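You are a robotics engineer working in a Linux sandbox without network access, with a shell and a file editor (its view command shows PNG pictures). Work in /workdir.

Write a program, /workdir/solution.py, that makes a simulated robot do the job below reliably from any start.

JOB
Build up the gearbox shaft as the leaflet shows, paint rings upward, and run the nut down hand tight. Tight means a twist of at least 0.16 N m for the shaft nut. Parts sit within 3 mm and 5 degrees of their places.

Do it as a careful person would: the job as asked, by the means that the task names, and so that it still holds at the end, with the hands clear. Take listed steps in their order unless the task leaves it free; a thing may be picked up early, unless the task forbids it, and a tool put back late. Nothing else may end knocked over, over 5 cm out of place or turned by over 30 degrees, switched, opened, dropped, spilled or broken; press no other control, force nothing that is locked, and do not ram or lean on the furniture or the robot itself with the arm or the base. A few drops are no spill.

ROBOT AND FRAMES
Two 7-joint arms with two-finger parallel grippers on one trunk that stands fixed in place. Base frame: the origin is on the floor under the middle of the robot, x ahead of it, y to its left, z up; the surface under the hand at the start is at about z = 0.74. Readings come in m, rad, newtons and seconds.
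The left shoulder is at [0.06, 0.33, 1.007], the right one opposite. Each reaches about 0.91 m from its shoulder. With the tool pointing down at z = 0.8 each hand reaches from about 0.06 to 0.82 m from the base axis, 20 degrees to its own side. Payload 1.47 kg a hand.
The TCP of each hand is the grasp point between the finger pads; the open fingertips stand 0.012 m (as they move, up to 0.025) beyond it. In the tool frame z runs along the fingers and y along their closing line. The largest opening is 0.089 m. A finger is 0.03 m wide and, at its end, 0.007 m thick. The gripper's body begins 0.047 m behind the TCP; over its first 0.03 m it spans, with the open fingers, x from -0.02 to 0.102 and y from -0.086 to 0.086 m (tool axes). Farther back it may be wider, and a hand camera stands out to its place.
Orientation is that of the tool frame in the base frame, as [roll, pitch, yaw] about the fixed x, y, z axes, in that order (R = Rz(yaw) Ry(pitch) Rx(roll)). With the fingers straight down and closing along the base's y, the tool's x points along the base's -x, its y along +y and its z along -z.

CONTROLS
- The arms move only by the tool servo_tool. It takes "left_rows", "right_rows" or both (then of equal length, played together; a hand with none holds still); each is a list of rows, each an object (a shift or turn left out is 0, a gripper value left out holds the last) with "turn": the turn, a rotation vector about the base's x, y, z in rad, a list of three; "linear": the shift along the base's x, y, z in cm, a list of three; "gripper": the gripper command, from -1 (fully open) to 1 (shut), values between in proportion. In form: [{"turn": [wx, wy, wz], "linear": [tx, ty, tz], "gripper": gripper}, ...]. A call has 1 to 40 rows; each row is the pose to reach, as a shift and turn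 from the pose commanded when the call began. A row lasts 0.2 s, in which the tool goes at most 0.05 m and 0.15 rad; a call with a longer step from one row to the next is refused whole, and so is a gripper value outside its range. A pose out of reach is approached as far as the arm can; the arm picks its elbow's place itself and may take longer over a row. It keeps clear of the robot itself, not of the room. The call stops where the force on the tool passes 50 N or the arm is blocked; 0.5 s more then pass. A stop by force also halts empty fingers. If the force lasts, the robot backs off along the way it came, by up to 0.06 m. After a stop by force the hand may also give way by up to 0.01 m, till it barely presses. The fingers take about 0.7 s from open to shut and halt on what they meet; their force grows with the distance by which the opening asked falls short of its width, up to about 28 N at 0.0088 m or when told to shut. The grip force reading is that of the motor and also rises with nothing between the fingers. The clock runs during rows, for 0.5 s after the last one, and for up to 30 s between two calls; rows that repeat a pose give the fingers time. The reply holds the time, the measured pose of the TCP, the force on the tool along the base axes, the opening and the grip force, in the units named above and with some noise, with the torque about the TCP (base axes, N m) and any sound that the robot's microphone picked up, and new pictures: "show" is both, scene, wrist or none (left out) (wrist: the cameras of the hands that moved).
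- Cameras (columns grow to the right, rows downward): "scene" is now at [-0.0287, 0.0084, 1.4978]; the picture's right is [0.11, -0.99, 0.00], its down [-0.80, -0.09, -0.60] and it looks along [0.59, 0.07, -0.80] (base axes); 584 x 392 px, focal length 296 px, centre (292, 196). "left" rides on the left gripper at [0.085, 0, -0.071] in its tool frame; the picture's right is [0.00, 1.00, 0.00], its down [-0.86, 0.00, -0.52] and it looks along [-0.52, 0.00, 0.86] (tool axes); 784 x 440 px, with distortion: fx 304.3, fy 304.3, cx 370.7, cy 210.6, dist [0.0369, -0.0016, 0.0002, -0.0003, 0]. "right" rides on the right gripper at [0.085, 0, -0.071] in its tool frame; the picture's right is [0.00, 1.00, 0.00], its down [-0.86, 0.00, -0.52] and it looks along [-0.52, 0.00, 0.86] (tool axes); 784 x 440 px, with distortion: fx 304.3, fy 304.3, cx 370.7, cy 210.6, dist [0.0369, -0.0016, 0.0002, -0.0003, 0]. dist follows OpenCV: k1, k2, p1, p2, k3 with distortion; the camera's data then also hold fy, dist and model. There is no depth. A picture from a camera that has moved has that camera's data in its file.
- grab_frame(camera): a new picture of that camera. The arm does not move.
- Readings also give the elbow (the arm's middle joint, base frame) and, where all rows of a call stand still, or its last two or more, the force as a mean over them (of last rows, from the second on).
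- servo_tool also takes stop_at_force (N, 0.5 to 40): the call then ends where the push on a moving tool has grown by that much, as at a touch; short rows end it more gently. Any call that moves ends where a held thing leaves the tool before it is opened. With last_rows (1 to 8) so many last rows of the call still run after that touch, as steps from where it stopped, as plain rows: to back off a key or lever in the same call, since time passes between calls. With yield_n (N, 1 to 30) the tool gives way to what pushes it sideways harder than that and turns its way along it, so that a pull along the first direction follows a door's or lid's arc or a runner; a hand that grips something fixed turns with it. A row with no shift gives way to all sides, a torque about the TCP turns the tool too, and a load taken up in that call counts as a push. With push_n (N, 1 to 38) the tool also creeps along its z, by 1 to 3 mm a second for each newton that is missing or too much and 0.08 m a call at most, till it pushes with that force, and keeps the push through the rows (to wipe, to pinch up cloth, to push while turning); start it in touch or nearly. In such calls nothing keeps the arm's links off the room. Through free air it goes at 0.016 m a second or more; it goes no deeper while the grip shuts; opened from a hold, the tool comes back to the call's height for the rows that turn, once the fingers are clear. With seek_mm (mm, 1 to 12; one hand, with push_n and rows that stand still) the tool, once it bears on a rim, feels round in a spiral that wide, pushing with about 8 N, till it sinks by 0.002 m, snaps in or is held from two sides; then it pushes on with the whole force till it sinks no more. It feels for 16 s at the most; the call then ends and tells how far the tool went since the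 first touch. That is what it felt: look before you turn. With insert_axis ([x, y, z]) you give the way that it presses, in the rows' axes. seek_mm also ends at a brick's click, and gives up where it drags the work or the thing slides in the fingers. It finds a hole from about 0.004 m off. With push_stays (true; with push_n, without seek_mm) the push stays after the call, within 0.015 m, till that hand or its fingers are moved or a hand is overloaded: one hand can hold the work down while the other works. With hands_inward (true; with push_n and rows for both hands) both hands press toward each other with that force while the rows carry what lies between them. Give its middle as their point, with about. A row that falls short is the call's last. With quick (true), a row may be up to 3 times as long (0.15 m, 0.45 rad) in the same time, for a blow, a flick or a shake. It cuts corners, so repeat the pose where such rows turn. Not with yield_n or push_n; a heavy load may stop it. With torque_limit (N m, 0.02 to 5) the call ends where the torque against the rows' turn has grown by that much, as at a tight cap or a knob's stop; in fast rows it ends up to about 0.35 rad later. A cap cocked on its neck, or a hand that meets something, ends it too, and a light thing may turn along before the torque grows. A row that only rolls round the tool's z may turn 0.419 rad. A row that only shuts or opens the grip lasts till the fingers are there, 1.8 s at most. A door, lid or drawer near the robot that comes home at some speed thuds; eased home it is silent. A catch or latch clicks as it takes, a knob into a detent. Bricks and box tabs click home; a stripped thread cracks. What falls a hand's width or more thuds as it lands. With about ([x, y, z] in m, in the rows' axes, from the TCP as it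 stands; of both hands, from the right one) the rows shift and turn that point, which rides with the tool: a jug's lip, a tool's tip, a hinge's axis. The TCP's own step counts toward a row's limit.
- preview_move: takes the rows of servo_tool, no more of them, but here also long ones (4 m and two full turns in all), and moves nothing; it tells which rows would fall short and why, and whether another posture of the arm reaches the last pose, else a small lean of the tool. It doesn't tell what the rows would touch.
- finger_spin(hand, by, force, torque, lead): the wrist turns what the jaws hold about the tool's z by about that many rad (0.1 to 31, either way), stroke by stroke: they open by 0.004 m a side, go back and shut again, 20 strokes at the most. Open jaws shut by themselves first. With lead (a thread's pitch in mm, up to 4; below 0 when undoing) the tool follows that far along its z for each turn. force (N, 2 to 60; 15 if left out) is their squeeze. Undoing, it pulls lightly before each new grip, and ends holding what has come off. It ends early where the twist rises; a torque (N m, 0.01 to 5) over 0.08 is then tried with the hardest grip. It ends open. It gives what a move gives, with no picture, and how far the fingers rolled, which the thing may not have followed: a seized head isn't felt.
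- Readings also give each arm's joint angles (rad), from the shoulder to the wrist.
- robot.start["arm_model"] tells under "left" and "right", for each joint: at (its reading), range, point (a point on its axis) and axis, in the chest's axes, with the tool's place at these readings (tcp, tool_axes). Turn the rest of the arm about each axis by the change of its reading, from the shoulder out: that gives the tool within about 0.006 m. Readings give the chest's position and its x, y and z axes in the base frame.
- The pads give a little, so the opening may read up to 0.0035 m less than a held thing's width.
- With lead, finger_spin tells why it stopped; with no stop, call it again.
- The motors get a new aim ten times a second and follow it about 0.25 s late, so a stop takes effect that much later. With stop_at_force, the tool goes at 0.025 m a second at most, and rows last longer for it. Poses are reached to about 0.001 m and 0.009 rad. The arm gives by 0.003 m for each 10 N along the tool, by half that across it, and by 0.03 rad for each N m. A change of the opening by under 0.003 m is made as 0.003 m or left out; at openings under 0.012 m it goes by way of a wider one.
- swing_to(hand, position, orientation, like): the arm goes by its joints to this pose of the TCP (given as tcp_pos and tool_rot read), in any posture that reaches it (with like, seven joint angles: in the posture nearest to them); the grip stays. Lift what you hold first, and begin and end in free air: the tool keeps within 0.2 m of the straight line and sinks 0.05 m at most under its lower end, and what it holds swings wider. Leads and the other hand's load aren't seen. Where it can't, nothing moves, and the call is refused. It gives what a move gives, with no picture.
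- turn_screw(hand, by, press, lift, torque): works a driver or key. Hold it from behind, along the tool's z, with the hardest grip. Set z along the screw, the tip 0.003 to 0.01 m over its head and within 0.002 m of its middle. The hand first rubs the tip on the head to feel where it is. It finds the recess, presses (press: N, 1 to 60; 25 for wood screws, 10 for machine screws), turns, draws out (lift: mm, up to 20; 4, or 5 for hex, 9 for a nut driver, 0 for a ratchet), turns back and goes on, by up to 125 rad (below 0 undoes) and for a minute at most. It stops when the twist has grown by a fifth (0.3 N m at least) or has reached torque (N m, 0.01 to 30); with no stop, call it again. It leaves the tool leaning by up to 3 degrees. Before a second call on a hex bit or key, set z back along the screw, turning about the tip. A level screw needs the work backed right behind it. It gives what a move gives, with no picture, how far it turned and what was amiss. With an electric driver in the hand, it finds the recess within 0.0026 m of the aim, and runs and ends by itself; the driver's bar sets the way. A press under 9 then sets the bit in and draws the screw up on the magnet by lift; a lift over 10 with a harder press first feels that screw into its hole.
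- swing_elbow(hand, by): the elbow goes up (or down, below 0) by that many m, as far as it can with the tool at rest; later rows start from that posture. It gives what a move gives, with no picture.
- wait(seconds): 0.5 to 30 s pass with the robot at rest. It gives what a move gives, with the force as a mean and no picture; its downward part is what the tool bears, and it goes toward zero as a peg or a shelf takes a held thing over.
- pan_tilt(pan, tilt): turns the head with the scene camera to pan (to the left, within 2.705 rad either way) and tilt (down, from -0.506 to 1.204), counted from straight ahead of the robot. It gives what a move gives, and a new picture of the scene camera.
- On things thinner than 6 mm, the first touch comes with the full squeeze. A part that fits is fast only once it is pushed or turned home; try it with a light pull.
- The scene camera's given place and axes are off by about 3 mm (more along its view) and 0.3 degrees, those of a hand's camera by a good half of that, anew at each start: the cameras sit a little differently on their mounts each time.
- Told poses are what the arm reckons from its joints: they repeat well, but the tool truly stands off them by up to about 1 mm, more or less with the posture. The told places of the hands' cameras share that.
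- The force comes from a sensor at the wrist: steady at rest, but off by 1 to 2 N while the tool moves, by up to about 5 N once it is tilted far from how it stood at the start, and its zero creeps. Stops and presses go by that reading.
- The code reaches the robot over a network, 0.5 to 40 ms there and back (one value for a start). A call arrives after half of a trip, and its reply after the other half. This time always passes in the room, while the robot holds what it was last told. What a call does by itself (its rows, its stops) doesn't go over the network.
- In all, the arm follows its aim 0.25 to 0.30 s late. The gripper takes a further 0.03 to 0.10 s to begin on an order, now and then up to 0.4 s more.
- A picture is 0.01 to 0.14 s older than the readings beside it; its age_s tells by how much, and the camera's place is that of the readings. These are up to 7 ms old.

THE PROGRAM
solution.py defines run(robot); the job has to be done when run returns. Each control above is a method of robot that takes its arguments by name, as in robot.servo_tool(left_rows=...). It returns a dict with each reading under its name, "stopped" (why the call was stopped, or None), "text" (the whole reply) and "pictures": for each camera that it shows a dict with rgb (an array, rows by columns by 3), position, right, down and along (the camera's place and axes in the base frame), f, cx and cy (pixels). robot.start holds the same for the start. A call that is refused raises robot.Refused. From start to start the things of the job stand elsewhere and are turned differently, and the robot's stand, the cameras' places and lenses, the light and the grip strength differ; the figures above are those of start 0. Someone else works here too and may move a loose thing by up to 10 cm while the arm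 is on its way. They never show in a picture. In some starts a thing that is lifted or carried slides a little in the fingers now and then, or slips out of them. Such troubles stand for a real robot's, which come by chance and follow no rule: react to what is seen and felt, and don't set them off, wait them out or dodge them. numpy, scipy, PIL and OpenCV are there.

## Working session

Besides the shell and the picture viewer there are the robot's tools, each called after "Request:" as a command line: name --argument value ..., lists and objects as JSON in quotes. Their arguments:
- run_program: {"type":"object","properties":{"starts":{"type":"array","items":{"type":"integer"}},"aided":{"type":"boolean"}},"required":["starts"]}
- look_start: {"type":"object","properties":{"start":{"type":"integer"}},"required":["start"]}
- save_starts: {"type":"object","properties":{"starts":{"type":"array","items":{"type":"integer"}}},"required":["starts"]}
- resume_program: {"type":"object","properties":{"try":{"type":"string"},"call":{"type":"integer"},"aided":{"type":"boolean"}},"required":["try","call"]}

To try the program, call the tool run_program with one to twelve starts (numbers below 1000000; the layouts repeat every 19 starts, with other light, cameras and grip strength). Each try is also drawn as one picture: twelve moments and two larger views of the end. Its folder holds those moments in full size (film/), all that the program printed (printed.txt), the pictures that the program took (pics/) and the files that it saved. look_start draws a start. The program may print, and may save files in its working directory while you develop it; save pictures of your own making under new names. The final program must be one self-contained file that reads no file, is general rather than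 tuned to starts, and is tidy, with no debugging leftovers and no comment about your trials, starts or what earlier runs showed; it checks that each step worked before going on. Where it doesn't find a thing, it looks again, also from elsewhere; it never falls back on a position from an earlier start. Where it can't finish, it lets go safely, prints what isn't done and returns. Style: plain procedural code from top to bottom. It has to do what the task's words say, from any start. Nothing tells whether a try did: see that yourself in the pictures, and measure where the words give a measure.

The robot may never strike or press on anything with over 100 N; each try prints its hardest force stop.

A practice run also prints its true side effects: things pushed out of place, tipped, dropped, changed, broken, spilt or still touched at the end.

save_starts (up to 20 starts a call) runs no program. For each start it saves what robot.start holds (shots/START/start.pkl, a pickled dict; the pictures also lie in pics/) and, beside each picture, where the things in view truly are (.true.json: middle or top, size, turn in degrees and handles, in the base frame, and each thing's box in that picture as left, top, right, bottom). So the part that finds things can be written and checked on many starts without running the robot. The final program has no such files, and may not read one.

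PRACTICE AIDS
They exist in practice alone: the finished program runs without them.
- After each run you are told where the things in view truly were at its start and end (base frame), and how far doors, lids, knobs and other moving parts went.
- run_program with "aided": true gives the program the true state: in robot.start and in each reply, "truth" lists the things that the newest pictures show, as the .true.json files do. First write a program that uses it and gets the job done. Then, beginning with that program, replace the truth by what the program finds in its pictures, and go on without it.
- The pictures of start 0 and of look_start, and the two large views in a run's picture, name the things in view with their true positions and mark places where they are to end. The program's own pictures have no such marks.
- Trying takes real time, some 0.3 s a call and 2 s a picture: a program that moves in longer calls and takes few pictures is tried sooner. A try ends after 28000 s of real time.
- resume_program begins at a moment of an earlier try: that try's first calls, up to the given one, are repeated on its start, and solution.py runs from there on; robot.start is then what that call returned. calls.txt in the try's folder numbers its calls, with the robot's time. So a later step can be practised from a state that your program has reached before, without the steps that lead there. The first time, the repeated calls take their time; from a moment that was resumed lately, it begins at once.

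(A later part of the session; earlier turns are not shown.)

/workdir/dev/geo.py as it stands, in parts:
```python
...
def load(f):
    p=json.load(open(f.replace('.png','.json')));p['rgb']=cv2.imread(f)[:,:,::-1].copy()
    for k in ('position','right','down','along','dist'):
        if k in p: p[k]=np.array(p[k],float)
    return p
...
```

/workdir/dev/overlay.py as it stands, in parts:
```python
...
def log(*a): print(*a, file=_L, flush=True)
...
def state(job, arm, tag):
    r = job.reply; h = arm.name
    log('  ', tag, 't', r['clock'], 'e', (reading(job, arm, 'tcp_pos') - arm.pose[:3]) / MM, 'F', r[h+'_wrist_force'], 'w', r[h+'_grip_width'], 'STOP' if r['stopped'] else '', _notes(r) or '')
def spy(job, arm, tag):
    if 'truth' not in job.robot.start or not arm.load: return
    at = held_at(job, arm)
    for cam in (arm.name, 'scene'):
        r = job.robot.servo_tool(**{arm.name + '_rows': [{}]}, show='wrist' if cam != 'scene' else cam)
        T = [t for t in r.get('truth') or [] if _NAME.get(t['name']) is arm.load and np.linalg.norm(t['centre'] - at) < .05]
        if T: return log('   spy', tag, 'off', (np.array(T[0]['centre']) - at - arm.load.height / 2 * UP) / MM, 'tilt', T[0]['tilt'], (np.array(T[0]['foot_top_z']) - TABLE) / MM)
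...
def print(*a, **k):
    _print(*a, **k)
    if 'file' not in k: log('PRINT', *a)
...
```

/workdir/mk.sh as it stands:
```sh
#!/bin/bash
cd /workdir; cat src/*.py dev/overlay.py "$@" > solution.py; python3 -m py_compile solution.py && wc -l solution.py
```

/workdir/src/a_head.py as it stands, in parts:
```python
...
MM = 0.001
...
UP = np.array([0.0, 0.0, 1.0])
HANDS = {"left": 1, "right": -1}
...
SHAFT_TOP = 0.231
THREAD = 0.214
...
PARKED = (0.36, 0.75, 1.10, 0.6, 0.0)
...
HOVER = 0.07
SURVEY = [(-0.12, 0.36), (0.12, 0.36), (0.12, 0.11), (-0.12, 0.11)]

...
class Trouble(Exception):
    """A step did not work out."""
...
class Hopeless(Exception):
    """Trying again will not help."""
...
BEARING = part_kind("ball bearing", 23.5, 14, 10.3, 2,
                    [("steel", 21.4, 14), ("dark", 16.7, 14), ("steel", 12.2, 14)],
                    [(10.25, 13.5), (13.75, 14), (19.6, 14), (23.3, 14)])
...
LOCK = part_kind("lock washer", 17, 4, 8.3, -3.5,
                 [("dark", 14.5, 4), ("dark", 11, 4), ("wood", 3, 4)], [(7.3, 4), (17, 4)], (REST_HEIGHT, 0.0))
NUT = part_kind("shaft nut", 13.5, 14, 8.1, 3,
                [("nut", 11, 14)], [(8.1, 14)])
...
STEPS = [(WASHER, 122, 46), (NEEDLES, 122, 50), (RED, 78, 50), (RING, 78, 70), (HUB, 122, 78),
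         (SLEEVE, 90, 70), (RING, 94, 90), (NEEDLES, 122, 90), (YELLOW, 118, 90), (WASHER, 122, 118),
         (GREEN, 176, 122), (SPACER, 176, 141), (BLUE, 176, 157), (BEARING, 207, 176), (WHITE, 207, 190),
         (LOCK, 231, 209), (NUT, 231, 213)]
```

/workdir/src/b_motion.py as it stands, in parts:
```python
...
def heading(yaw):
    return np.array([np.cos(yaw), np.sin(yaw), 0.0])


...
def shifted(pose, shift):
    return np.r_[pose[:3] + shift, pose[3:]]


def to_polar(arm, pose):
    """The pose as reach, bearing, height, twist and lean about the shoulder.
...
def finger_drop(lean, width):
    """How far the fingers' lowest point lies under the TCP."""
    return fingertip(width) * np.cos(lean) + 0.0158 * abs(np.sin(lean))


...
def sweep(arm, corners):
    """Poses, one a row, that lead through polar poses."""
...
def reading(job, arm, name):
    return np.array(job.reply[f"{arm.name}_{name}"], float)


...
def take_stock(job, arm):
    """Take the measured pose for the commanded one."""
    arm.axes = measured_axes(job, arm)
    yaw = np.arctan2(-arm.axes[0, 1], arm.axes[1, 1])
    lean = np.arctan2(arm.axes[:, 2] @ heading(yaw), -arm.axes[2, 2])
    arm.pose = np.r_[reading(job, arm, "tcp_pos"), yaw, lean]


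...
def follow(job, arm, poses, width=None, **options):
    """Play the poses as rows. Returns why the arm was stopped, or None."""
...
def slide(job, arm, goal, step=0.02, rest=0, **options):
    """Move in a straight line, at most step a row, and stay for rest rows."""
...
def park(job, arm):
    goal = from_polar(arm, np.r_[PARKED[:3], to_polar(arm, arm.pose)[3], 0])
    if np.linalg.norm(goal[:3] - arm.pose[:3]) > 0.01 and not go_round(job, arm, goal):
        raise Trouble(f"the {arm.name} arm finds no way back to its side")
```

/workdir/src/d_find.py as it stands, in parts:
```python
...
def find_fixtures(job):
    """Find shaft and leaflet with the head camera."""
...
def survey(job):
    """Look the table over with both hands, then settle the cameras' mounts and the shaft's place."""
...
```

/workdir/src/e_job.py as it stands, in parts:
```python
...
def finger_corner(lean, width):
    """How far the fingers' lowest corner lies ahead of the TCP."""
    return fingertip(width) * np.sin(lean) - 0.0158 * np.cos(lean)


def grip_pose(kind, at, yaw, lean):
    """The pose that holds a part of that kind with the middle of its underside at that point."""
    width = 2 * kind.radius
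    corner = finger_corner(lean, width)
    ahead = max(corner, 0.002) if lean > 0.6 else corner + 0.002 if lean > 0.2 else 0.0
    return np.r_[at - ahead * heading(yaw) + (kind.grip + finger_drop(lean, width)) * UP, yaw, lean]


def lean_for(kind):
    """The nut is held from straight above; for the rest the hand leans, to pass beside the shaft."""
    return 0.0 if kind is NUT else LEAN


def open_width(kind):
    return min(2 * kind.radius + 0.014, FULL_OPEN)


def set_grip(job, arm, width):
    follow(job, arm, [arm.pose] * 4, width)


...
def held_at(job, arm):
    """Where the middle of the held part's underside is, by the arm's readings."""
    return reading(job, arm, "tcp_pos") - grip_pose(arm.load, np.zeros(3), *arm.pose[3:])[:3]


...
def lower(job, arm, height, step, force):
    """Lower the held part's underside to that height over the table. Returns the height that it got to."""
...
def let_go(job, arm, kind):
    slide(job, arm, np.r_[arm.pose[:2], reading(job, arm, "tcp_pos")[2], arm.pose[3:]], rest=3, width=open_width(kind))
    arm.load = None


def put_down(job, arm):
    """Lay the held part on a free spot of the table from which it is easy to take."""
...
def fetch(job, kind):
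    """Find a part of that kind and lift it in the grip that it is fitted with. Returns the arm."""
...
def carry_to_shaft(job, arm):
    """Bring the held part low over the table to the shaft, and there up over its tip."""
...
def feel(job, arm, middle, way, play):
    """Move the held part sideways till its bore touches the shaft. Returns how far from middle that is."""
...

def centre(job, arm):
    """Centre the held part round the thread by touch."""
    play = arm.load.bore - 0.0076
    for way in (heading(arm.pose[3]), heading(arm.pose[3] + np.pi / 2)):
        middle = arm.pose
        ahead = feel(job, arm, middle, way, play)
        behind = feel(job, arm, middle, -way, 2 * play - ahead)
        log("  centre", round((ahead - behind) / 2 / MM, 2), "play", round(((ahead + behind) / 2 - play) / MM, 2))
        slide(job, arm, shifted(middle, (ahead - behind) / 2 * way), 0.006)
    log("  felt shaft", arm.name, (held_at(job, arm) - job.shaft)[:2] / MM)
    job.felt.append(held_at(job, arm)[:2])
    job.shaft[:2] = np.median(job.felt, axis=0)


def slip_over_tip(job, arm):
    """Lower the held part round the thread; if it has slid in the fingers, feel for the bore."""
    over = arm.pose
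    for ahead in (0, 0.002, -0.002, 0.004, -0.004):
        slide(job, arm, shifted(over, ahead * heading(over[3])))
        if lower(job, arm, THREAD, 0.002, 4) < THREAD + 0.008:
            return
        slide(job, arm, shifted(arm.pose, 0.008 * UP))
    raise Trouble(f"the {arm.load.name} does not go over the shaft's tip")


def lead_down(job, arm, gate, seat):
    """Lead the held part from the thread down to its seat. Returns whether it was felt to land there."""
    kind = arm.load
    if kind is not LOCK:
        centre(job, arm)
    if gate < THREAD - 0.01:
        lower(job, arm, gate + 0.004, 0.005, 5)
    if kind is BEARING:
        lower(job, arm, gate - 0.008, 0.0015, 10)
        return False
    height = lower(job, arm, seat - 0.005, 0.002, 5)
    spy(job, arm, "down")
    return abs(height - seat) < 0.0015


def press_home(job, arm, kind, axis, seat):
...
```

Request:
resume_program --try "013_start2" --call 103 --aided true

```text
start 2: the program ran to its end; ended at 168 s after 17 calls; force stops 0; side effects: gb bearing is still touched; picture: runs/015_start2/film.png
truly, at the start (base frame, m): thrust washer middle [0.458, 0.122, 0.754], turned -71.0 degrees; needle bearing middle [0.647, 0.149, 0.754], turned -66.0 degrees; red-ringed gear middle [0.745, 0.148, 0.754], turned 92.0 degrees; brass synchro ring middle [0.569, -0.429, 0.744], turned -167.0 degrees; synchro hub middle [0.49, 0.005, 0.746], turned -73.0 degrees; shift sleeve middle [0.659, -0.369, 0.752], turned -8.0 degrees; brass synchro ring middle [0.621, 0.448, 0.744], turned -119.0 degrees; needle bearing middle [0.738, 0.049, 0.754], turned -156.0 degrees; yellow-ringed gear middle [0.693, -0.245, 0.754], turned 143.0 degrees; thrust washer middle [0.487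, -0.127, 0.754], turned -85.0 degrees; green-ringed gear middle [0.683, 0.303, 0.749], turned 150.0 degrees; spacer tube middle [0.492, -0.333, 0.748], turned 50.0 degrees; blue-ringed gear middle [0.703, -0.117, 0.749], turned 33.0 degrees; ball bearing middle [0.528, 0.409, 0.747], turned -144.0 degrees; white-ringed gear middle [0.564, 0.281, 0.749], turned -177.0 degrees; dark lock washer middle [0.578, -0.244, 0.754], turned -111.0 degrees
truly, at the end (base frame, m): thrust washer middle [0.458, 0.122, 0.754], turned -71.0 degrees; needle bearing middle [0.647, 0.149, 0.754], turned -66.0 degrees; red-ringed gear middle [0.745, 0.148, 0.754], turned 92.0 degrees; brass synchro ring middle [0.569, -0.429, 0.744], turned -167.0 degrees; synchro hub middle [0.49, 0.005, 0.746], turned -73.0 degrees; shift sleeve middle [0.659, -0.369, 0.752], turned -8.0 degrees; brass synchro ring middle [0.621, 0.448, 0.744], turned -119.0 degrees; needle bearing middle [0.738, 0.049, 0.754], turned -156.0 degrees; yellow-ringed gear middle [0.693, -0.245, 0.754], turned 143.0 degrees; thrust washer middle [0.487, -0.127, 0.754], turned -85.0 degrees; green-ringed gear middle [0.683, 0.303, 0.749], turned 150.0 degrees; spacer tube middle [0.492, -0.333, 0.748], turned 50.0 degrees; blue-ringed gear middle [0.703, -0.117, 0.749], turned 33.0 degrees; ball bearing middle [0.635, 0.0, 0.92], turned 163.0 degrees; white-ringed gear middle [0.564, 0.281, 0.749], turned -177.0 degrees; dark lock washer middle [0.578, -0.244, 0.754], turned -111.0 degrees
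```

```bash
cd /workdir && cut -c1-330 runs/015_start2/log.txt
```

```text
   cmd 200 203.1 [629.5  -0.1] T [-0.01  0.   -0.03] t 142.5 e [ 0.   -0.9   3.09] F [-1.1, 1.7, 5.1] w 0.0333  
   cmd 197 202.5 [630.2  -0.3] T [0.05 0.   0.02] t 144.1 e [0. 0. 0.] F [-0.2, 1.6, 8.0] w 0.0333  
   cmd 194 200.1 [630.8  -0. ] T [ 0.15 -0.11  0.03] t 146.6 e [0. 0. 0.] F [-2.4, 4.1, 16.2] w 0.0336  
   cmd 191 193.0 [630.8  -2.1] T [ 0.02 -0.13  0.03] t 150.0 e [ 0.   -2.1   1.99] F [0.2, 0.9, 17.9] w 0.0333  
   cmd 188 189.4 [630.8  -2.5] T [-0.02 -0.17  0.  ] t 151.9 e [ 0.   -2.5   1.39] F [-0.3, 0.5, 16.3] w 0.0333  
   cmd 185 186.5 [630.8  -2.6] T [ 0.05 -0.2   0.  ] t 154.0 e [ 0.   -2.6   1.49] F [2.0, 0.0, 16.1] w 0.0291  
   cmd 182 185.5 [630.9  -3.2] T [ 0.02 -0.06 -0.06] t 155.3 e [0. 0. 0.] F [-0.5, 1.6, 19.3] w 0.0333  
   cmd 179 177.3 [630.8  -2.9] T [-0.01 -0.15  0.01] t 158.0 e [-0.1   0.3  -1.71] F [0.9, -0.8, 16.6] w 0.0328  
   cmd 176 175.9 [630.9  -3.2] T [ 0.03 -0.09 -0.02] t 159.3 e [ 0.    0.   -0.11] F [0.0, 0.1, 19.4] w 0.0333  
   cmd 173 172.8 [630.7  -3.3] T [ 0.04 -0.16 -0.02] t 160.9 e [-0.2  -0.1  -0.21] F [1.8, -0.7, 19.2] w 0.0333  
   cmd 170 172.0 [630.8  -3.3] T [ 0.11 -0.18 -0.01] t 162.2 e [-0.1  -0.1   1.99] F [0.6, 0.4, 22.6] w 0.0336  
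   cmd 167 171.8 [630.9  -3.6] T [ 0.17 -0.15 -0.02] t 163.8 e [0. 0. 0.] F [-1.9, 1.6, 25.8] w 0.0339  
   cmd 164 172.4 [631.2  -3.6] T [-0.03  0.   -0.01] t 164.6 e [0. 0. 0.] F [-0.5, 0.1, 1.0] w 0.0328 STOP ['stopped in row 2 (left hand): the held thing left the tool; the commanded pose is now the measured one']
   cmd 161 171.7 [631.4  -4.7] T [ 0.24 -0.04  0.05] t 168.4 e [0. 0. 0.] F [-1.8, 1.3, 14.8] w 0.0336  
[('ball bearing', 1, [0.912, 0.927], [0.635, 0.0, 0.92])]
```

```bash
cd /workdir && python3 - <<'EOF'
import re
s = open('src/e_job.py').read()
a = s.index('def centre(job, arm):')
s = s[:a] + '''def centre(job, arm):
    """Centre the held part round the thread by touch, and learn from that where the shaft is."""
    play, sound = arm.load.bore - 0.0076, True
    for way in (heading(arm.pose[3]), heading(arm.pose[3] + np.pi / 2)):
        middle = arm.pose
        ahead = feel(job, arm, middle, way, play)
        behind = feel(job, arm, middle, -way, 2 * play - ahead)
        sound = sound and abs((ahead + behind) / 2 - play) < 0.001
        log("  centre", round((ahead - behind) / 2 / MM, 2), "play", round(((ahead + behind) / 2 - play) / MM, 2))
        slide(job, arm, shifted(middle, (ahead - behind) / 2 * way), 0.006)
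    log("  felt shaft", arm.name, (held_at(job, arm) - job.shaft)[:2] / MM)
    if sound:
        job.felt.append(held_at(job, arm)[:2])
        job.shaft[:2] = np.median(job.felt, axis=0)


def slip_over_tip(job, arm):
    """Lower the held part over the shaft's tip; where it lands on the tip, try a little to each side."""
    over = arm.pose
    for ahead, aside in PROBES:
        slide(job, arm, shifted(over, MM * (ahead * heading(over[3]) + aside * heading(over[3] + np.pi / 2))))
        if lower(job, arm, THREAD, 0.002, 4) < SHAFT_TOP - 0.005:
            return
        slide(job, arm, shifted(arm.pose, 0.008 * UP))
    raise Trouble(f"the {arm.load.name} does not go over the shaft's tip")


def lead_down(job, arm, gate, seat):
    """Lead the held part from the thread down to its seat. Returns whether it was felt to land there."""
    kind = arm.load
    if kind is not LOCK:
        centre(job, arm)
    if gate < THREAD - 0.01:
        lower(job, arm, gate + 0.004, 0.005, 5)
    if kind is BEARING:
        lower(job, arm, gate - 0.008, 0.0015, 10)
        return False
    height = lower(job, arm, seat - 0.005, 0.002, 5)
    spy(job, arm, "down")
    return abs(height - seat) < 0.0015


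def press_home(job, arm, kind, seat):
    """Press on the part's top, a finger on either side of the shaft. Returns its underside's height."""
    yaw, lean = arm.pose[3], lean_for(kind)
    width, forces = (0.033, (6, 38, 38, 38)) if kind is BEARING else (2 * kind.bore + 0.003, (5, 15))
    on_top = np.r_[job.shaft + (kind.height + finger_drop(lean, width)) * UP, yaw, lean]
    on_top = shifted(on_top, -max(finger_corner(lean, width), 0) * heading(yaw))
    height = arm.pose[2] - grip_pose(kind, job.shaft, yaw, lean)[2]
    slide(job, arm, shifted(on_top, (height + 0.006) * UP), 0.008, width=open_width(kind))
    set_grip(job, arm, width)
    for force in forces:
        slide(job, arm, shifted(on_top, (seat - 0.006) * UP), 0.002 if force < 10 else 0.001, 1, stop_at_force=force)
        height = reading(job, arm, "tcp_pos")[2] - on_top[2]
        state(job, arm, f"PRESS {height / MM:.1f}")
        if height < seat + 0.0012:
            break
    slide(job, arm, shifted(on_top, (height + 0.005) * UP), 0.005)
    set_grip(job, arm, open_width(kind))
    return height


def take_up_again(job, arm, kind, height):
    """Grip a part that hangs on the shaft at that height."""
    slide(job, arm, grip_pose(kind, job.shaft + height * UP, arm.pose[3], lean_for(kind)), 0.003, stop_at_force=5)
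    set_grip(job, arm, 0.0)
    arm.load = kind


def back_off(job, arm):
    """Leave the shaft, upward if a part is still in the fingers."""
    if arm.load:
        lower(job, arm, SHAFT_TOP + 0.012, 0.005, 20)
    slide(job, arm, shifted(arm.pose, (0.012 if arm.pose[4] > 0.5 else 0.03) * UP), 0.006)
    slide(job, arm, shifted(arm.pose, 0.03 * UP - 0.09 * heading(arm.pose[3]) if arm.pose[4] > 0.5 else 0 * UP), 0.025)


def seat_part(job, arm, gate, seat):
    """Bring the held part from over the shaft toward its seat. Returns the height at which it lies."""
    kind, height = arm.load, None
    for _ in range(1 if kind is BEARING else 3):
        try:
            if height is None:
                slip_over_tip(job, arm)
            else:
                take_up_again(job, arm, kind, height)
                lower(job, arm, THREAD, 0.005, 20)
            landed = lead_down(job, arm, gate, seat)
        except Slipped as trouble:
            print(trouble)
            landed = False
        let_go(job, arm, kind)
        height = seat if landed else press_home(job, arm, kind, seat)
        if height < seat + 0.002:
            break
    return height


def spin(job, arm, by):
    """Turn the nut with the fingers. Returns whether it has come tight."""
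    job.reply = job.robot.finger_spin(hand=arm.name, by=by, force=15, torque=HAND_TIGHT, lead=float(np.sign(by)) * PITCH)
    take_stock(job, arm)
    state(job, arm, f"spin {(arm.pose[2] - grip_pose(NUT, job.shaft, 0, 0)[2]) / MM:.1f}")
    arm.load = None
    return "torque asked for" in (job.reply["stopped"] or "")


def run_nut_down(job, arm, seat):
    """Set the held nut on the thread and spin it till it stays tight. Returns the height at which it sits."""
    slip_over_tip(job, arm)
    spy(job, arm, "down")
    for _ in range(6):
        if spin(job, arm, 25) and spin(job, arm, 1):
            return press_home(job, arm, NUT, seat)
    raise Hopeless("the shaft nut does not come tight")


def fit(job, arm, gate, seat):
    """Bring the held part to its seat on the shaft and make sure that it is there."""
    kind = arm.load
    carry_to_shaft(job, arm)
    spy(job, arm, "over")
    try:
        height = run_nut_down(job, arm, seat) if kind is NUT else seat_part(job, arm, gate, seat)
    finally:
        back_off(job, arm)
    if height < seat - 0.0025:
        raise Trouble(f"the {kind.name} is not on the shaft")
    if height > seat + 0.0025:
        raise Hopeless(f"the {kind.name} does not go down to its seat")
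    job.stack = max(job.stack, seat + kind.height)


# ---------------------------------------------------------------- the job

def do_step(job, kind, gate, seat):
    for _ in range(10):
        try:
            for arm in job.arms:
                if arm.load:
                    put_down(job, arm)
            return fit(job, fetch(job, kind), gate, seat)
        except (Trouble, job.robot.Refused) as trouble:
            print(trouble)
    raise Hopeless(f"the {kind.name} could not be fitted")


def withdraw(job, arm):
    """Lay down what the hand holds and take it clear of the work."""
    for _ in range(3):
        try:
            if arm.load:
                put_down(job, arm)
            return park(job, arm)
        except (Trouble, job.robot.Refused) as trouble:
            print(trouble)


def run(robot):
    arms = [SimpleNamespace(name=name, side=side, shoulder=np.array([0.06, 0.33 * side, 1.007]), load=None)
            for name, side in HANDS.items()]
    job = SimpleNamespace(robot=robot, reply=robot.start, arms=arms, mounts={name: np.zeros(6) for name in HANDS},
                          things=[], rests=[], felt=[], stack=0.046)
    for arm in arms:
        take_stock(job, arm)
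        follow(job, arm, sweep(arm, [to_polar(arm, arm.pose), np.array(PARKED)]))
    done = 0
    try:
        find_fixtures(job)
        job.last_seen = job.shaft
        survey(job)
        for kind, gate, seat in STEPS:
            do_step(job, kind, gate * MM, seat * MM)
            done += 1
        print("the shaft is built up and its nut is tight")
    except (Trouble, Hopeless, robot.Refused) as trouble:
        print(f"{trouble}; not fitted: " + ", ".join(kind.name for kind, _, _ in STEPS[done:]))
    for arm in arms:
        withdraw(job, arm)
'''
open('src/e_job.py','w').write(s)
h = open('src/a_head.py').read()
h = h.replace("SURVEY = [", "PITCH = 2.0\nHAND_TIGHT = 0.3\nPROBES = [(0, 0), (2, 0), (-2, 0), (0, 2), (0, -2), (4, 0), (-4, 0), (7, 0), (-7, 0)]\nSURVEY = [")
open('src/a_head.py','w').write(h)
EOF
./mk.sh
```

```text
1166 solution.py
```

Request:
run_program --starts '[2,4,5,7,8,10,16,17]' --aided true

```text
start 2: the program ran to its end; ended at 288 s after 180 calls; force stops 0; side effects: none; picture: runs/016_start2/film.png
truly, at the start (base frame, m): thrust washer middle [0.458, 0.122, 0.754], turned -71.0 degrees; needle bearing middle [0.647, 0.149, 0.754], turned -66.0 degrees; red-ringed gear middle [0.745, 0.148, 0.754], turned 92.0 degrees; brass synchro ring middle [0.569, -0.429, 0.744], turned -167.0 degrees; synchro hub middle [0.49, 0.005, 0.746], turned -73.0 degrees; shift sleeve middle [0.659, -0.369, 0.752], turned -8.0 degrees; brass synchro ring middle [0.621, 0.448, 0.744], turned -119.0 degrees; needle bearing middle [0.738, 0.049, 0.754], turned -156.0 degrees; yellow-ringed gear middle [0.693, -0.245, 0.754], turned 143.0 degrees; thrust washer middle [0.487, -0.127, 0.754], turned -85.0 degrees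; green-ringed gear middle [0.683, 0.303, 0.749], turned 150.0 degrees; spacer tube middle [0.492, -0.333, 0.748], turned 50.0 degrees; blue-ringed gear middle [0.703, -0.117, 0.749], turned 33.0 degrees; ball bearing middle [0.528, 0.409, 0.747], turned -144.0 degrees; white-ringed gear middle [0.564, 0.281, 0.749], turned -177.0 degrees; dark lock washer middle [0.578, -0.244, 0.754], turned -111.0 degrees
truly, at the end (base frame, m): thrust washer middle [0.635, 0.0, 0.788], turned -78.0 degrees; needle bearing middle [0.641, 0.146, 0.754], turned -76.0 degrees; red-ringed gear middle [0.769, 0.073, 0.754], turned 91.0 degrees; brass synchro ring middle [0.569, -0.429, 0.744], turned -167.0 degrees; synchro hub middle [0.49, 0.005, 0.746], turned -73.0 degrees; shift sleeve middle [0.659, -0.369, 0.752], turned -8.0 degrees; brass synchro ring middle [0.621, 0.448, 0.744], turned -119.0 degrees; needle bearing middle [0.635, 0.0, 0.804], turned -160.0 degrees; yellow-ringed gear middle [0.693, -0.245, 0.754], turned 143.0 degrees; thrust washer middle [0.487, -0.127, 0.754], turned -85.0 degrees; green-ringed gear middle [0.683, 0.303, 0.749], turned 150.0 degrees; spacer tube middle [0.492, -0.333, 0.748], turned 50.0 degrees; blue-ringed gear middle [0.703, -0.117, 0.749], turned 33.0 degrees; ball bearing middle [0.528, 0.409, 0.747], turned -144.0 degrees; white-ringed gear middle [0.564, 0.281, 0.749], turned -177.0 degrees; dark lock washer middle [0.578, -0.244, 0.754], turned -111.0 degrees
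the needle bearing slipped out of the fingers
the arm fell short
the red gear is not where it was
the red gear is not where it was
the red gear is not where it was
the red gear is not where it was
the red gear is not where it was
the red gear is not where it was
the red gear is not where it was
the red gear is not where it was
the red gear is not where it was
the red gear is not where it was
the red gear could not be fitted; not fitted: red gear, synchro ring, synchro hub, shift sleeve, synchro ring, needle bearing, yellow gear, thrust washer, green gear, spacer tube, blue gear, ball bearing, white gear, lock washer, shaft nut

start 4: the program ran to its end; ended at 1216 s after 582 calls; force stops 0; side effects: none; picture: runs/016_start4/film.png
truly, at the start (base frame, m): thrust washer middle [0.373, 0.224, 0.754], turned -51.0 degrees; needle bearing middle [0.639, -0.088, 0.754], turned 65.0 degrees; red-ringed gear middle [0.531, 0.194, 0.754], turned -62.0 degrees; brass synchro ring middle [0.404, -0.392, 0.744], turned 51.0 degrees; synchro hub middle [0.611, 0.076, 0.746], turned 52.0 degrees; shift sleeve middle [0.557, -0.274, 0.752], turned 23.0 degrees; brass synchro ring middle [0.305, 0.324, 0.744], turned -72.0 degrees; needle bearing middle [0.702, 0.199, 0.754], turned 93.0 degrees; yellow-ringed gear middle [0.545, -0.143, 0.754], turned -20.0 degrees; thrust washer middle [0.398, -0.12, 0.754], turned -70.0 degrees; green-ringed gear middle [0.73, 0.365, 0.749], turned -150.0 degrees; spacer tube middle [0.312, -0.078, 0.748], turned -61.0 degrees; blue-ringed gear middle [0.337, 0.033, 0.749], turned -5.0 degrees; ball bearing middle [0.502, 0.392, 0.747], turned -36.0 degrees; white-ringed gear middle [0.383, 0.478, 0.749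], turned -120.0 degrees; dark lock washer middle [0.435, -0.275, 0.754], turned -67.0 degrees
truly, at the end (base frame, m): red-ringed gear middle [0.484, 0.05, 0.804], turned -87.0 degrees; shift sleeve middle [0.485, 0.049, 0.822], turned 66.0 degrees; yellow-ringed gear middle [0.485, 0.05, 0.844], turned 24.0 degrees; green-ringed gear middle [0.485, 0.05, 0.871], turned 164.0 degrees; blue-ringed gear middle [0.485, 0.05, 0.906], turned 1.0 degrees; ball bearing middle [0.484, 0.05, 0.923], turned -90.0 degrees; white-ringed gear middle [0.485, 0.05, 0.939], turned 178.0 degrees; dark lock washer middle [0.484, 0.05, 0.951], turned -25.0 degrees; shaft nut middle [0.485, 0.05, 0.961], turned 177.0 degrees
the shaft nut slipped out of the fingers
the shaft is built up and its nut is tight

start 5: the program ran to its end; ended at 627 s after 370 calls; force stops 0; side effects: none; picture: runs/016_start5/film.png
truly, at the start (base frame, m): thrust washer middle [0.49, 0.036, 0.754], turned -83.0 degrees; needle bearing middle [0.531, -0.128, 0.754], turned 31.0 degrees; red-ringed gear middle [0.719, 0.116, 0.754], turned -178.0 degrees; brass synchro ring middle [0.553, -0.495, 0.744], turned 105.0 degrees; synchro hub middle [0.604, 0.209, 0.746], turned 9.0 degrees; shift sleeve middle [0.66, -0.463, 0.752], turned 9.0 degrees; brass synchro ring middle [0.512, 0.171, 0.744], turned -43.0 degrees; needle bearing middle [0.791, -0.061, 0.754], turned -155.0 degrees; yellow-ringed gear middle [0.687, -0.223, 0.754], turned 108.0 degrees; thrust washer middle [0.578, -0.252, 0.754], turned -93.0 degrees; green-ringed gear middle [0.63, 0.409, 0.749], turned 46.0 degrees; spacer tube middle [0.465, -0.272, 0.748], turned 167.0 degrees; blue-ringed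 gear middle [0.759, 0.028, 0.749], turned -88.0 degrees; ball bearing middle [0.48, 0.337, 0.747], turned 131.0 degrees; white-ringed gear middle [0.532, -0.053, 0.749], turned 74.0 degrees; dark lock washer middle [0.583, -0.329, 0.754], turned -83.0 degrees
truly, at the end (base frame, m): thrust washer middle [0.49, 0.036, 0.754], turned -83.0 degrees; red-ringed gear middle [0.636, -0.099, 0.804], turned 162.0 degrees; brass synchro ring middle [0.634, -0.1, 0.834], turned 158.0 degrees; shift sleeve middle [0.635, -0.099, 0.822], turned 41.0 degrees; needle bearing middle [0.791, -0.061, 0.754], turned -155.0 degrees; yellow-ringed gear middle [0.687, -0.223, 0.754], turned 108.0 degrees; green-ringed gear middle [0.63, 0.409, 0.749], turned 46.0 degrees; spacer tube middle [0.465, -0.272, 0.748], turned 167.0 degrees; blue-ringed gear middle [0.759, 0.028, 0.749], turned -88.0 degrees; ball bearing middle [0.48, 0.337, 0.747], turned 131.0 degrees; white-ringed gear middle [0.532, -0.053, 0.749], turned 74.0 degrees; dark lock washer middle [0.583, -0.329, 0.754], turned -83.0 degrees; shaft nut middle [0.443, -0.207, 0.747], turned 66.0 degrees
the synchro ring is not on the shaft
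no synchro ring is in sight; not fitted: synchro ring, needle bearing, yellow gear, thrust washer, green gear, spacer tube, blue gear, ball bearing, white gear, lock washer, shaft nut

start 7: the program ran to its end; ended at 1261 s after 578 calls; force stops 0; side effects: none; picture: runs/016_start7/film.png
truly, at the start (base frame, m): thrust washer middle [0.468, 0.156, 0.754], turned -115.0 degrees; needle bearing middle [0.612, -0.419, 0.754], turned -25.0 degrees; red-ringed gear middle [0.565, 0.141, 0.754], turned 175.0 degrees; brass synchro ring middle [0.518, -0.417, 0.744], turned 44.0 degrees; synchro hub middle [0.704, 0.034, 0.746], turned 99.0 degrees; shift sleeve middle [0.697, -0.139, 0.752], turned 150.0 degrees; brass synchro ring middle [0.675, 0.345, 0.744], turned -96.0 degrees; needle bearing middle [0.68, 0.152, 0.754], turned -88.0 degrees; yellow-ringed gear middle [0.579, -0.307, 0.754], turned -59.0 degrees; thrust washer middle [0.48, -0.133, 0.754], turned -62.0 degrees; green-ringed gear middle [0.524, 0.276, 0.749], turned -15.0 degrees; spacer tube middle [0.393, -0.334, 0.748], turned 148.0 degrees; blue-ringed gear middle [0.603, -0.161, 0.749], turned 170.0 degrees; ball bearing middle [0.461, 0.058, 0.747], turned 97.0 degrees; white-ringed gear middle [0.42, -0.02, 0.749], turned 96.0 degrees; dark lock washer middle [0.433, -0.245, 0.754], turned -96.0 degrees
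truly, at the end (base frame, m): red-ringed gear middle [0.585, 0.0, 0.804], turned -81.0 degrees; shift sleeve middle [0.585, 0.0, 0.822], turned 174.0 degrees; yellow-ringed gear middle [0.585, 0.001, 0.844], turned -16.0 degrees; green-ringed gear middle [0.585, 0.0, 0.871], turned -48.0 degrees; blue-ringed gear middle [0.585, 0.0, 0.906], turned 146.0 degrees; ball bearing middle [0.584, 0.0, 0.923], turned 86.0 degrees; white-ringed gear middle [0.585, 0.0, 0.939], turned 100.0 degrees; dark lock washer middle [0.585, 0.0, 0.951], turned -64.0 degrees; shaft nut middle [0.585, 0.0, 0.961], turned 178.0 degrees
the shaft is built up and its nut is tight

start 8: the program ran to its end; ended at 363 s after 223 calls; force stops 0; side effects: none; picture: runs/016_start8/film.png
truly, at the start (base frame, m): thrust washer middle [0.53, 0.1, 0.754], turned -83.0 degrees; needle bearing middle [0.788, 0.046, 0.754], turned 76.0 degrees; red-ringed gear middle [0.575, 0.235, 0.754], turned -85.0 degrees; brass synchro ring middle [0.618, -0.477, 0.744], turned 80.0 degrees; synchro hub middle [0.769, -0.036, 0.746], turned 6.0 degrees; shift sleeve middle [0.506, -0.102, 0.752], turned -120.0 degrees; brass synchro ring middle [0.479, 0.322, 0.744], turned 113.0 degrees; needle bearing middle [0.648, 0.105, 0.754], turned -21.0 degrees; yellow-ringed gear middle [0.617, -0.305, 0.754], turned -28.0 degrees; thrust washer middle [0.599, -0.202, 0.754], turned -64.0 degrees; green-ringed gear middle [0.762, 0.128, 0.749], turned 60.0 degrees; spacer tube middle [0.502, -0.46, 0.748], turned 8.0 degrees; blue-ringed gear middle [0.724, -0.208, 0.749], turned -3.0 degrees; ball bearing middle [0.721, 0.254, 0.747], turned 71.0 degrees; white-ringed gear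 middle [0.455, 0.222, 0.749], turned -15.0 degrees; dark lock washer middle [0.464, -0.224, 0.754], turned -113.0 degrees
truly, at the end (base frame, m): needle bearing middle [0.788, 0.046, 0.754], turned 76.0 degrees; red-ringed gear middle [0.635, -0.05, 0.804], turned -130.0 degrees; brass synchro ring middle [0.618, -0.477, 0.744], turned 80.0 degrees; synchro hub middle [0.769, -0.036, 0.746], turned 6.0 degrees; shift sleeve middle [0.506, -0.102, 0.752], turned -120.0 degrees; brass synchro ring middle [0.635, -0.05, 0.814], turned 68.0 degrees; needle bearing middle [0.635, -0.05, 0.804], turned -48.0 degrees; yellow-ringed gear middle [0.617, -0.305, 0.754], turned -28.0 degrees; thrust washer middle [0.599, -0.202, 0.754], turned -64.0 degrees; green-ringed gear middle [0.762, 0.128, 0.749], turned 60.0 degrees; spacer tube middle [0.502, -0.46, 0.748], turned 8.0 degrees; blue-ringed gear middle [0.724, -0.208, 0.749], turned -3.0 degrees; ball bearing middle [0.721, 0.254, 0.747], turned 71.0 degrees; white-ringed gear middle [0.455, 0.222, 0.749], turned -15.0 degrees; dark lock washer middle [0.464, -0.224, 0.754], turned -113.0 degrees; shaft nut middle [0.442, 0.015, 0.747], turned 147.0 degrees
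the fingers missed the needle bearing
the needle bearing is not where it was
the synchro hub is not where it was
the synchro hub is not where it was
the synchro hub is not where it was
the synchro hub is not where it was
the synchro hub is not where it was
the synchro hub is not where it was
the synchro hub is not where it was
the synchro hub is not where it was
the synchro hub is not where it was
the synchro hub is not where it was
the synchro hub could not be fitted; not fitted: synchro hub, shift sleeve, synchro ring, needle bearing, yellow gear, thrust washer, green gear, spacer tube, blue gear, ball bearing, white gear, lock washer, shaft nut

start 10: the program ran to its end; ended at 472 s after 278 calls; force stops 0; side effects: none; picture: runs/016_start10/film.png
truly, at the start (base frame, m): thrust washer middle [0.417, 0.26, 0.754], turned -88.0 degrees; needle bearing middle [0.695, 0.044, 0.754], turned -92.0 degrees; red-ringed gear middle [0.638, 0.482, 0.754], turned -20.0 degrees; brass synchro ring middle [0.57, -0.3, 0.744], turned -74.0 degrees; synchro hub middle [0.785, 0.436, 0.746], turned 110.0 degrees; shift sleeve middle [0.606, -0.188, 0.752], turned -161.0 degrees; brass synchro ring middle [0.535, 0.549, 0.744], turned 77.0 degrees; needle bearing middle [0.49, 0.418, 0.754], turned 90.0 degrees; yellow-ringed gear middle [0.706, -0.063, 0.754], turned -100.0 degrees; thrust washer middle [0.453, -0.04, 0.754], turned -87.0 degrees; green-ringed gear middle [0.709, 0.184, 0.749], turned 77.0 degrees; spacer tube middle [0.467, -0.285, 0.748], turned -60.0 degrees; blue-ringed gear middle [0.552, -0.052, 0.749], turned -172.0 degrees; ball bearing middle [0.502, 0.35, 0.747], turned -94.0 degrees; white-ringed gear middle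 [0.455, 0.142, 0.749], turned 58.0 degrees; dark lock washer middle [0.491, -0.146, 0.754], turned -82.0 degrees
truly, at the end (base frame, m): needle bearing middle [0.695, 0.044, 0.754], turned -92.0 degrees; red-ringed gear middle [0.585, 0.1, 0.804], turned -66.0 degrees; brass synchro ring middle [0.584, 0.099, 0.814], turned -24.0 degrees; synchro hub middle [0.585, 0.1, 0.824], turned 66.0 degrees; shift sleeve middle [0.606, -0.188, 0.752], turned -161.0 degrees; brass synchro ring middle [0.535, 0.549, 0.744], turned 77.0 degrees; yellow-ringed gear middle [0.706, -0.063, 0.754], turned -100.0 degrees; thrust washer middle [0.453, -0.04, 0.754], turned -87.0 degrees; green-ringed gear middle [0.709, 0.184, 0.749], turned 77.0 degrees; spacer tube middle [0.467, -0.285, 0.748], turned -60.0 degrees; blue-ringed gear middle [0.552, -0.052, 0.749], turned -172.0 degrees; ball bearing middle [0.502, 0.35, 0.747], turned -94.0 degrees; white-ringed gear middle [0.455, 0.142, 0.749], turned 58.0 degrees; dark lock washer middle [0.491, -0.146, 0.754], turned -82.0 degrees; shaft nut middle [0.47, 0.063, 0.747], turned -100.0 degrees
the shift sleeve has moved
the shift sleeve has moved
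the shift sleeve has moved
the shift sleeve has moved
the shift sleeve has moved
the shift sleeve has moved
the shift sleeve has moved
the shift sleeve has moved
the shift sleeve has moved
the shift sleeve has moved
the shift sleeve could not be fitted; not fitted: shift sleeve, synchro ring, needle bearing, yellow gear, thrust washer, green gear, spacer tube, blue gear, ball bearing, white gear, lock washer, shaft nut

start 16: the program ran to its end; ended at 1263 s after 638 calls; force stops 0; side effects: none; picture: runs/016_start16/film.png
truly, at the start (base frame, m): thrust washer middle [0.38, 0.279, 0.754], turned -95.0 degrees; needle bearing middle [0.342, -0.09, 0.754], turned 159.0 degrees; red-ringed gear middle [0.51, 0.433, 0.754], turned -90.0 degrees; brass synchro ring middle [0.399, -0.286, 0.744], turned 13.0 degrees; synchro hub middle [0.579, 0.269, 0.746], turned -178.0 degrees; shift sleeve middle [0.575, -0.236, 0.752], turned -180.0 degrees; brass synchro ring middle [0.643, 0.366, 0.744], turned 42.0 degrees; needle bearing middle [0.471, 0.244, 0.754], turned -172.0 degrees; yellow-ringed gear middle [0.702, -0.146, 0.754], turned 95.0 degrees; thrust washer middle [0.388, 0.005, 0.754], turned -93.0 degrees; green-ringed gear middle [0.653, 0.493, 0.749], turned -66.0 degrees; spacer tube middle [0.423, 0.111, 0.748], turned 149.0 degrees; blue-ringed gear middle [0.5, -0.132, 0.749], turned -81.0 degrees; ball bearing middle [0.408, 0.201, 0.747], turned 0.0 degrees; white-ringed gear middle [0.397, 0.474, 0.749], turned 85.0 degrees; dark lock washer middle [0.475, -0.037, 0.754], turned -79.0 degrees
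truly, at the end (base frame, m): red-ringed gear middle [0.535, 0.15, 0.804], turned -131.0 degrees; shift sleeve middle [0.535, 0.149, 0.822], turned -143.0 degrees; yellow-ringed gear middle [0.534, 0.149, 0.844], turned 131.0 degrees; green-ringed gear middle [0.535, 0.15, 0.871], turned -118.0 degrees; blue-ringed gear middle [0.535, 0.15, 0.906], turned -45.0 degrees; ball bearing middle [0.535, 0.15, 0.923], turned -12.0 degrees; white-ringed gear middle [0.535, 0.149, 0.939], turned 33.0 degrees; dark lock washer middle [0.536, 0.15, 0.951], turned -61.0 degrees; shaft nut middle [0.535, 0.15, 0.961], turned -51.0 degrees
the shift sleeve has moved
the shift sleeve has moved
the shaft is built up and its nut is tight

start 17: the program ran to its end; ended at 1256 s after 581 calls; force stops 0; side effects: none; picture: runs/016_start17/film.png
truly, at the start (base frame, m): thrust washer middle [0.565, 0.087, 0.754], turned -90.0 degrees; needle bearing middle [0.592, -0.318, 0.754], turned 157.0 degrees; red-ringed gear middle [0.765, 0.304, 0.754], turned 113.0 degrees; brass synchro ring middle [0.661, -0.508, 0.744], turned -7.0 degrees; synchro hub middle [0.661, 0.088, 0.746], turned 98.0 degrees; shift sleeve middle [0.493, -0.422, 0.752], turned -161.0 degrees; brass synchro ring middle [0.531, 0.409, 0.744], turned 165.0 degrees; needle bearing middle [0.485, -0.021, 0.754], turned -155.0 degrees; yellow-ringed gear middle [0.715, -0.147, 0.754], turned 107.0 degrees; thrust washer middle [0.571, -0.215, 0.754], turned -59.0 degrees; green-ringed gear middle [0.598, 0.272, 0.749], turned 86.0 degrees; spacer tube middle [0.665, -0.339, 0.748], turned 47.0 degrees; blue-ringed gear middle [0.513, -0.545, 0.749], turned -87.0 degrees; ball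 bearing middle [0.859, 0.205, 0.747], turned 103.0 degrees; white-ringed gear middle [0.49, 0.285, 0.749], turned 17.0 degrees; dark lock washer middle [0.522, -0.333, 0.754], turned -101.0 degrees
truly, at the end (base frame, m): red-ringed gear middle [0.635, -0.049, 0.804], turned 69.0 degrees; shift sleeve middle [0.635, -0.05, 0.822], turned -113.0 degrees; yellow-ringed gear middle [0.635, -0.05, 0.844], turned 66.0 degrees; green-ringed gear middle [0.635, -0.05, 0.871], turned 51.0 degrees; blue-ringed gear middle [0.635, -0.05, 0.906], turned -19.0 degrees; ball bearing middle [0.635, -0.05, 0.923], turned 68.0 degrees; white-ringed gear middle [0.635, -0.05, 0.939], turned -18.0 degrees; shaft nut middle [0.635, -0.05, 0.961], turned 56.0 degrees
the shaft is built up and its nut is tight
```

```bash
cd /workdir; for s in 2 8; do echo == $s; tail -n 22 runs/016_start$s/log.txt | head -14 | cut -c1-200; done; echo == 5; tail -n 12 runs/016_start5/log.txt | cut -c1-200; echo == 10; tail -n 22 runs/016_start10/log.txt | grep hover| cut -c1-200; echo == 16; grep -B1 "has moved" runs/016_start16/log.txt
```

```text
== 2
hover left [ 0.73 -0.39  0.78  5.62  0.75] [-0.3  0.3] 1.62
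   gripped t 207.6 e [ 0.15  0.24 -0.38] F [-0.3, 0.4, 0.4] w 0.0317  
   spy over off [ 0.55 -0.04  0.08] tilt 0 [243. 271.]
   lower 214: 214.2 t 216.9 e [0.5  0.13 0.22] F [-0.3, 0.4, -0.4] w 0.0317  
  centre -0.71 play 0.01
  centre -0.43 play 0.21
  felt shaft left [-1.    0.03]
   lower 126: 125.9 t 232.3 e [ 0.31 -0.42 -0.08] F [-0.1, -0.2, -0.2] w 0.0317  
   lower 45: 49.9 t 241.7 e [0. 0. 0.] F [-0.2, 0.2, 6.8] w 0.0317  
   spy down off [-0.53  0.11  0.15] tilt 0 [50. 78.]
STEP red gear 50.0 t 246.7 real 233 call 146
PRINT the red gear is not where it was
PRINT the red gear is not where it was
PRINT the red gear is not where it was
== 8
hover left [ 0.42 -0.02  0.77  0.72  0.75] [-0.8  -0.15] 1.5
   gripped t 287.4 e [-0.21  0.24  0.14] F [1.7, 2.0, -0.1] w 0.052  
   spy over off [-0.21 -0.21 -0.64] tilt 0 [242. 250.]
   lower 214: 213.4 t 300.1 e [ 0.22  0.14 -0.56] F [1.4, 2.0, -0.4] w 0.052  
  centre -0.01 play -0.01
  centre -0.2 play -0.01
  felt shaft left [-0.48 -0.06]
   lower 82: 81.8 t 321.7 e [-0.16  0.14 -0.16] F [1.4, 1.9, -0.3] w 0.052  
   lower 65: 70.4 t 324.1 e [0.34 0.04 0.  ] F [1.4, 1.9, 0.2] w 0.052 STOP 
   spy down off [-0.81 -0.01 -0.44] tilt 0 [70. 78.]
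STEP synchro hub 78.0 t 329.1 real 319 call 191
PRINT the synchro hub is not where it was
PRINT the synchro hub is not where it was
PRINT the synchro hub is not where it was
== 5
   gripped t 454.4 e [-0.09 -0.19  0.14] F [-0.4, -0.4, 0.1] w 0.0517  
   spy over off [ 1.1  -0.28  0.06] tilt 0 [243. 251.]
   lower 214: 213.3 t 467.3 e [-0.74 -0.18 -0.66] F [-0.7, -0.1, -0.2] w 0.0517  
  centre 0.26 play -0.1
  centre 0.28 play -0.08
  felt shaft right [0.06 0.12]
   lower 98: 97.8 t 488.4 e [-0.23 -0.22 -0.16] F [-0.6, -0.2, -0.6] w 0.0517  
   lower 85: 92.2 t 490.2 e [0.27 0.28 0.  ] F [-0.5, -0.3, 0.4] w 0.0517 STOP 
   spy down off [ 0.6  -0.58 -0.24] tilt 0 [ 92. 100.]
   PRESS 87.4 t 497.6 e [-0.04  0.49  0.  ] F [-0.9, 0.0, 0.9] w 0.0493 STOP 
PRINT the synchro ring is not on the shaft
PRINT no synchro ring is in sight; not fitted: synchro ring, needle bearing, yellow gear, thrust washer, green gear, spacer tube, blue gear, ball bearing, white gear, lock washer, shaft nut
== 10
hover right [ 0.56 -0.26  0.77  2.01  0.75] [0.45 3.8 ] 0.13
hover right [ 0.56 -0.26  0.77  2.01  0.75] [1.8 3.8] 0.33
hover right [ 0.56 -0.26  0.77  2.01  0.75] [1.75 3.8 ] 0.3
hover right [ 0.56 -0.26  0.77  2.01  0.75] [1.15 3.8 ] 0.33
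hover right [ 0.56 -0.26  0.77  2.01  0.75] [3.8 3.2] 0.46
hover right [ 0.56 -0.26  0.77  2.01  0.75] [1.8 3.8] 0.32
hover right [ 0.56 -0.26  0.77  2.01  0.75] [3.8  3.35] 0.34
hover right [ 0.56 -0.26  0.77  2.01  0.75] [3.8  3.05] 0.38
hover right [ 0.56 -0.26  0.77  2.01  0.75] [1.75 3.8 ] 0.24
hover right [ 0.56 -0.26  0.77  2.01  0.75] [3.8  3.35] 0.42
== 16
hover right [ 0.52 -0.18  0.77  0.53  0.75] [-3.5  1.6] 0.9
PRINT the shift sleeve has moved
hover right [ 0.52 -0.18  0.77  0.53  0.75] [-3.05  1.6 ] 1.03
PRINT the shift sleeve has moved
```

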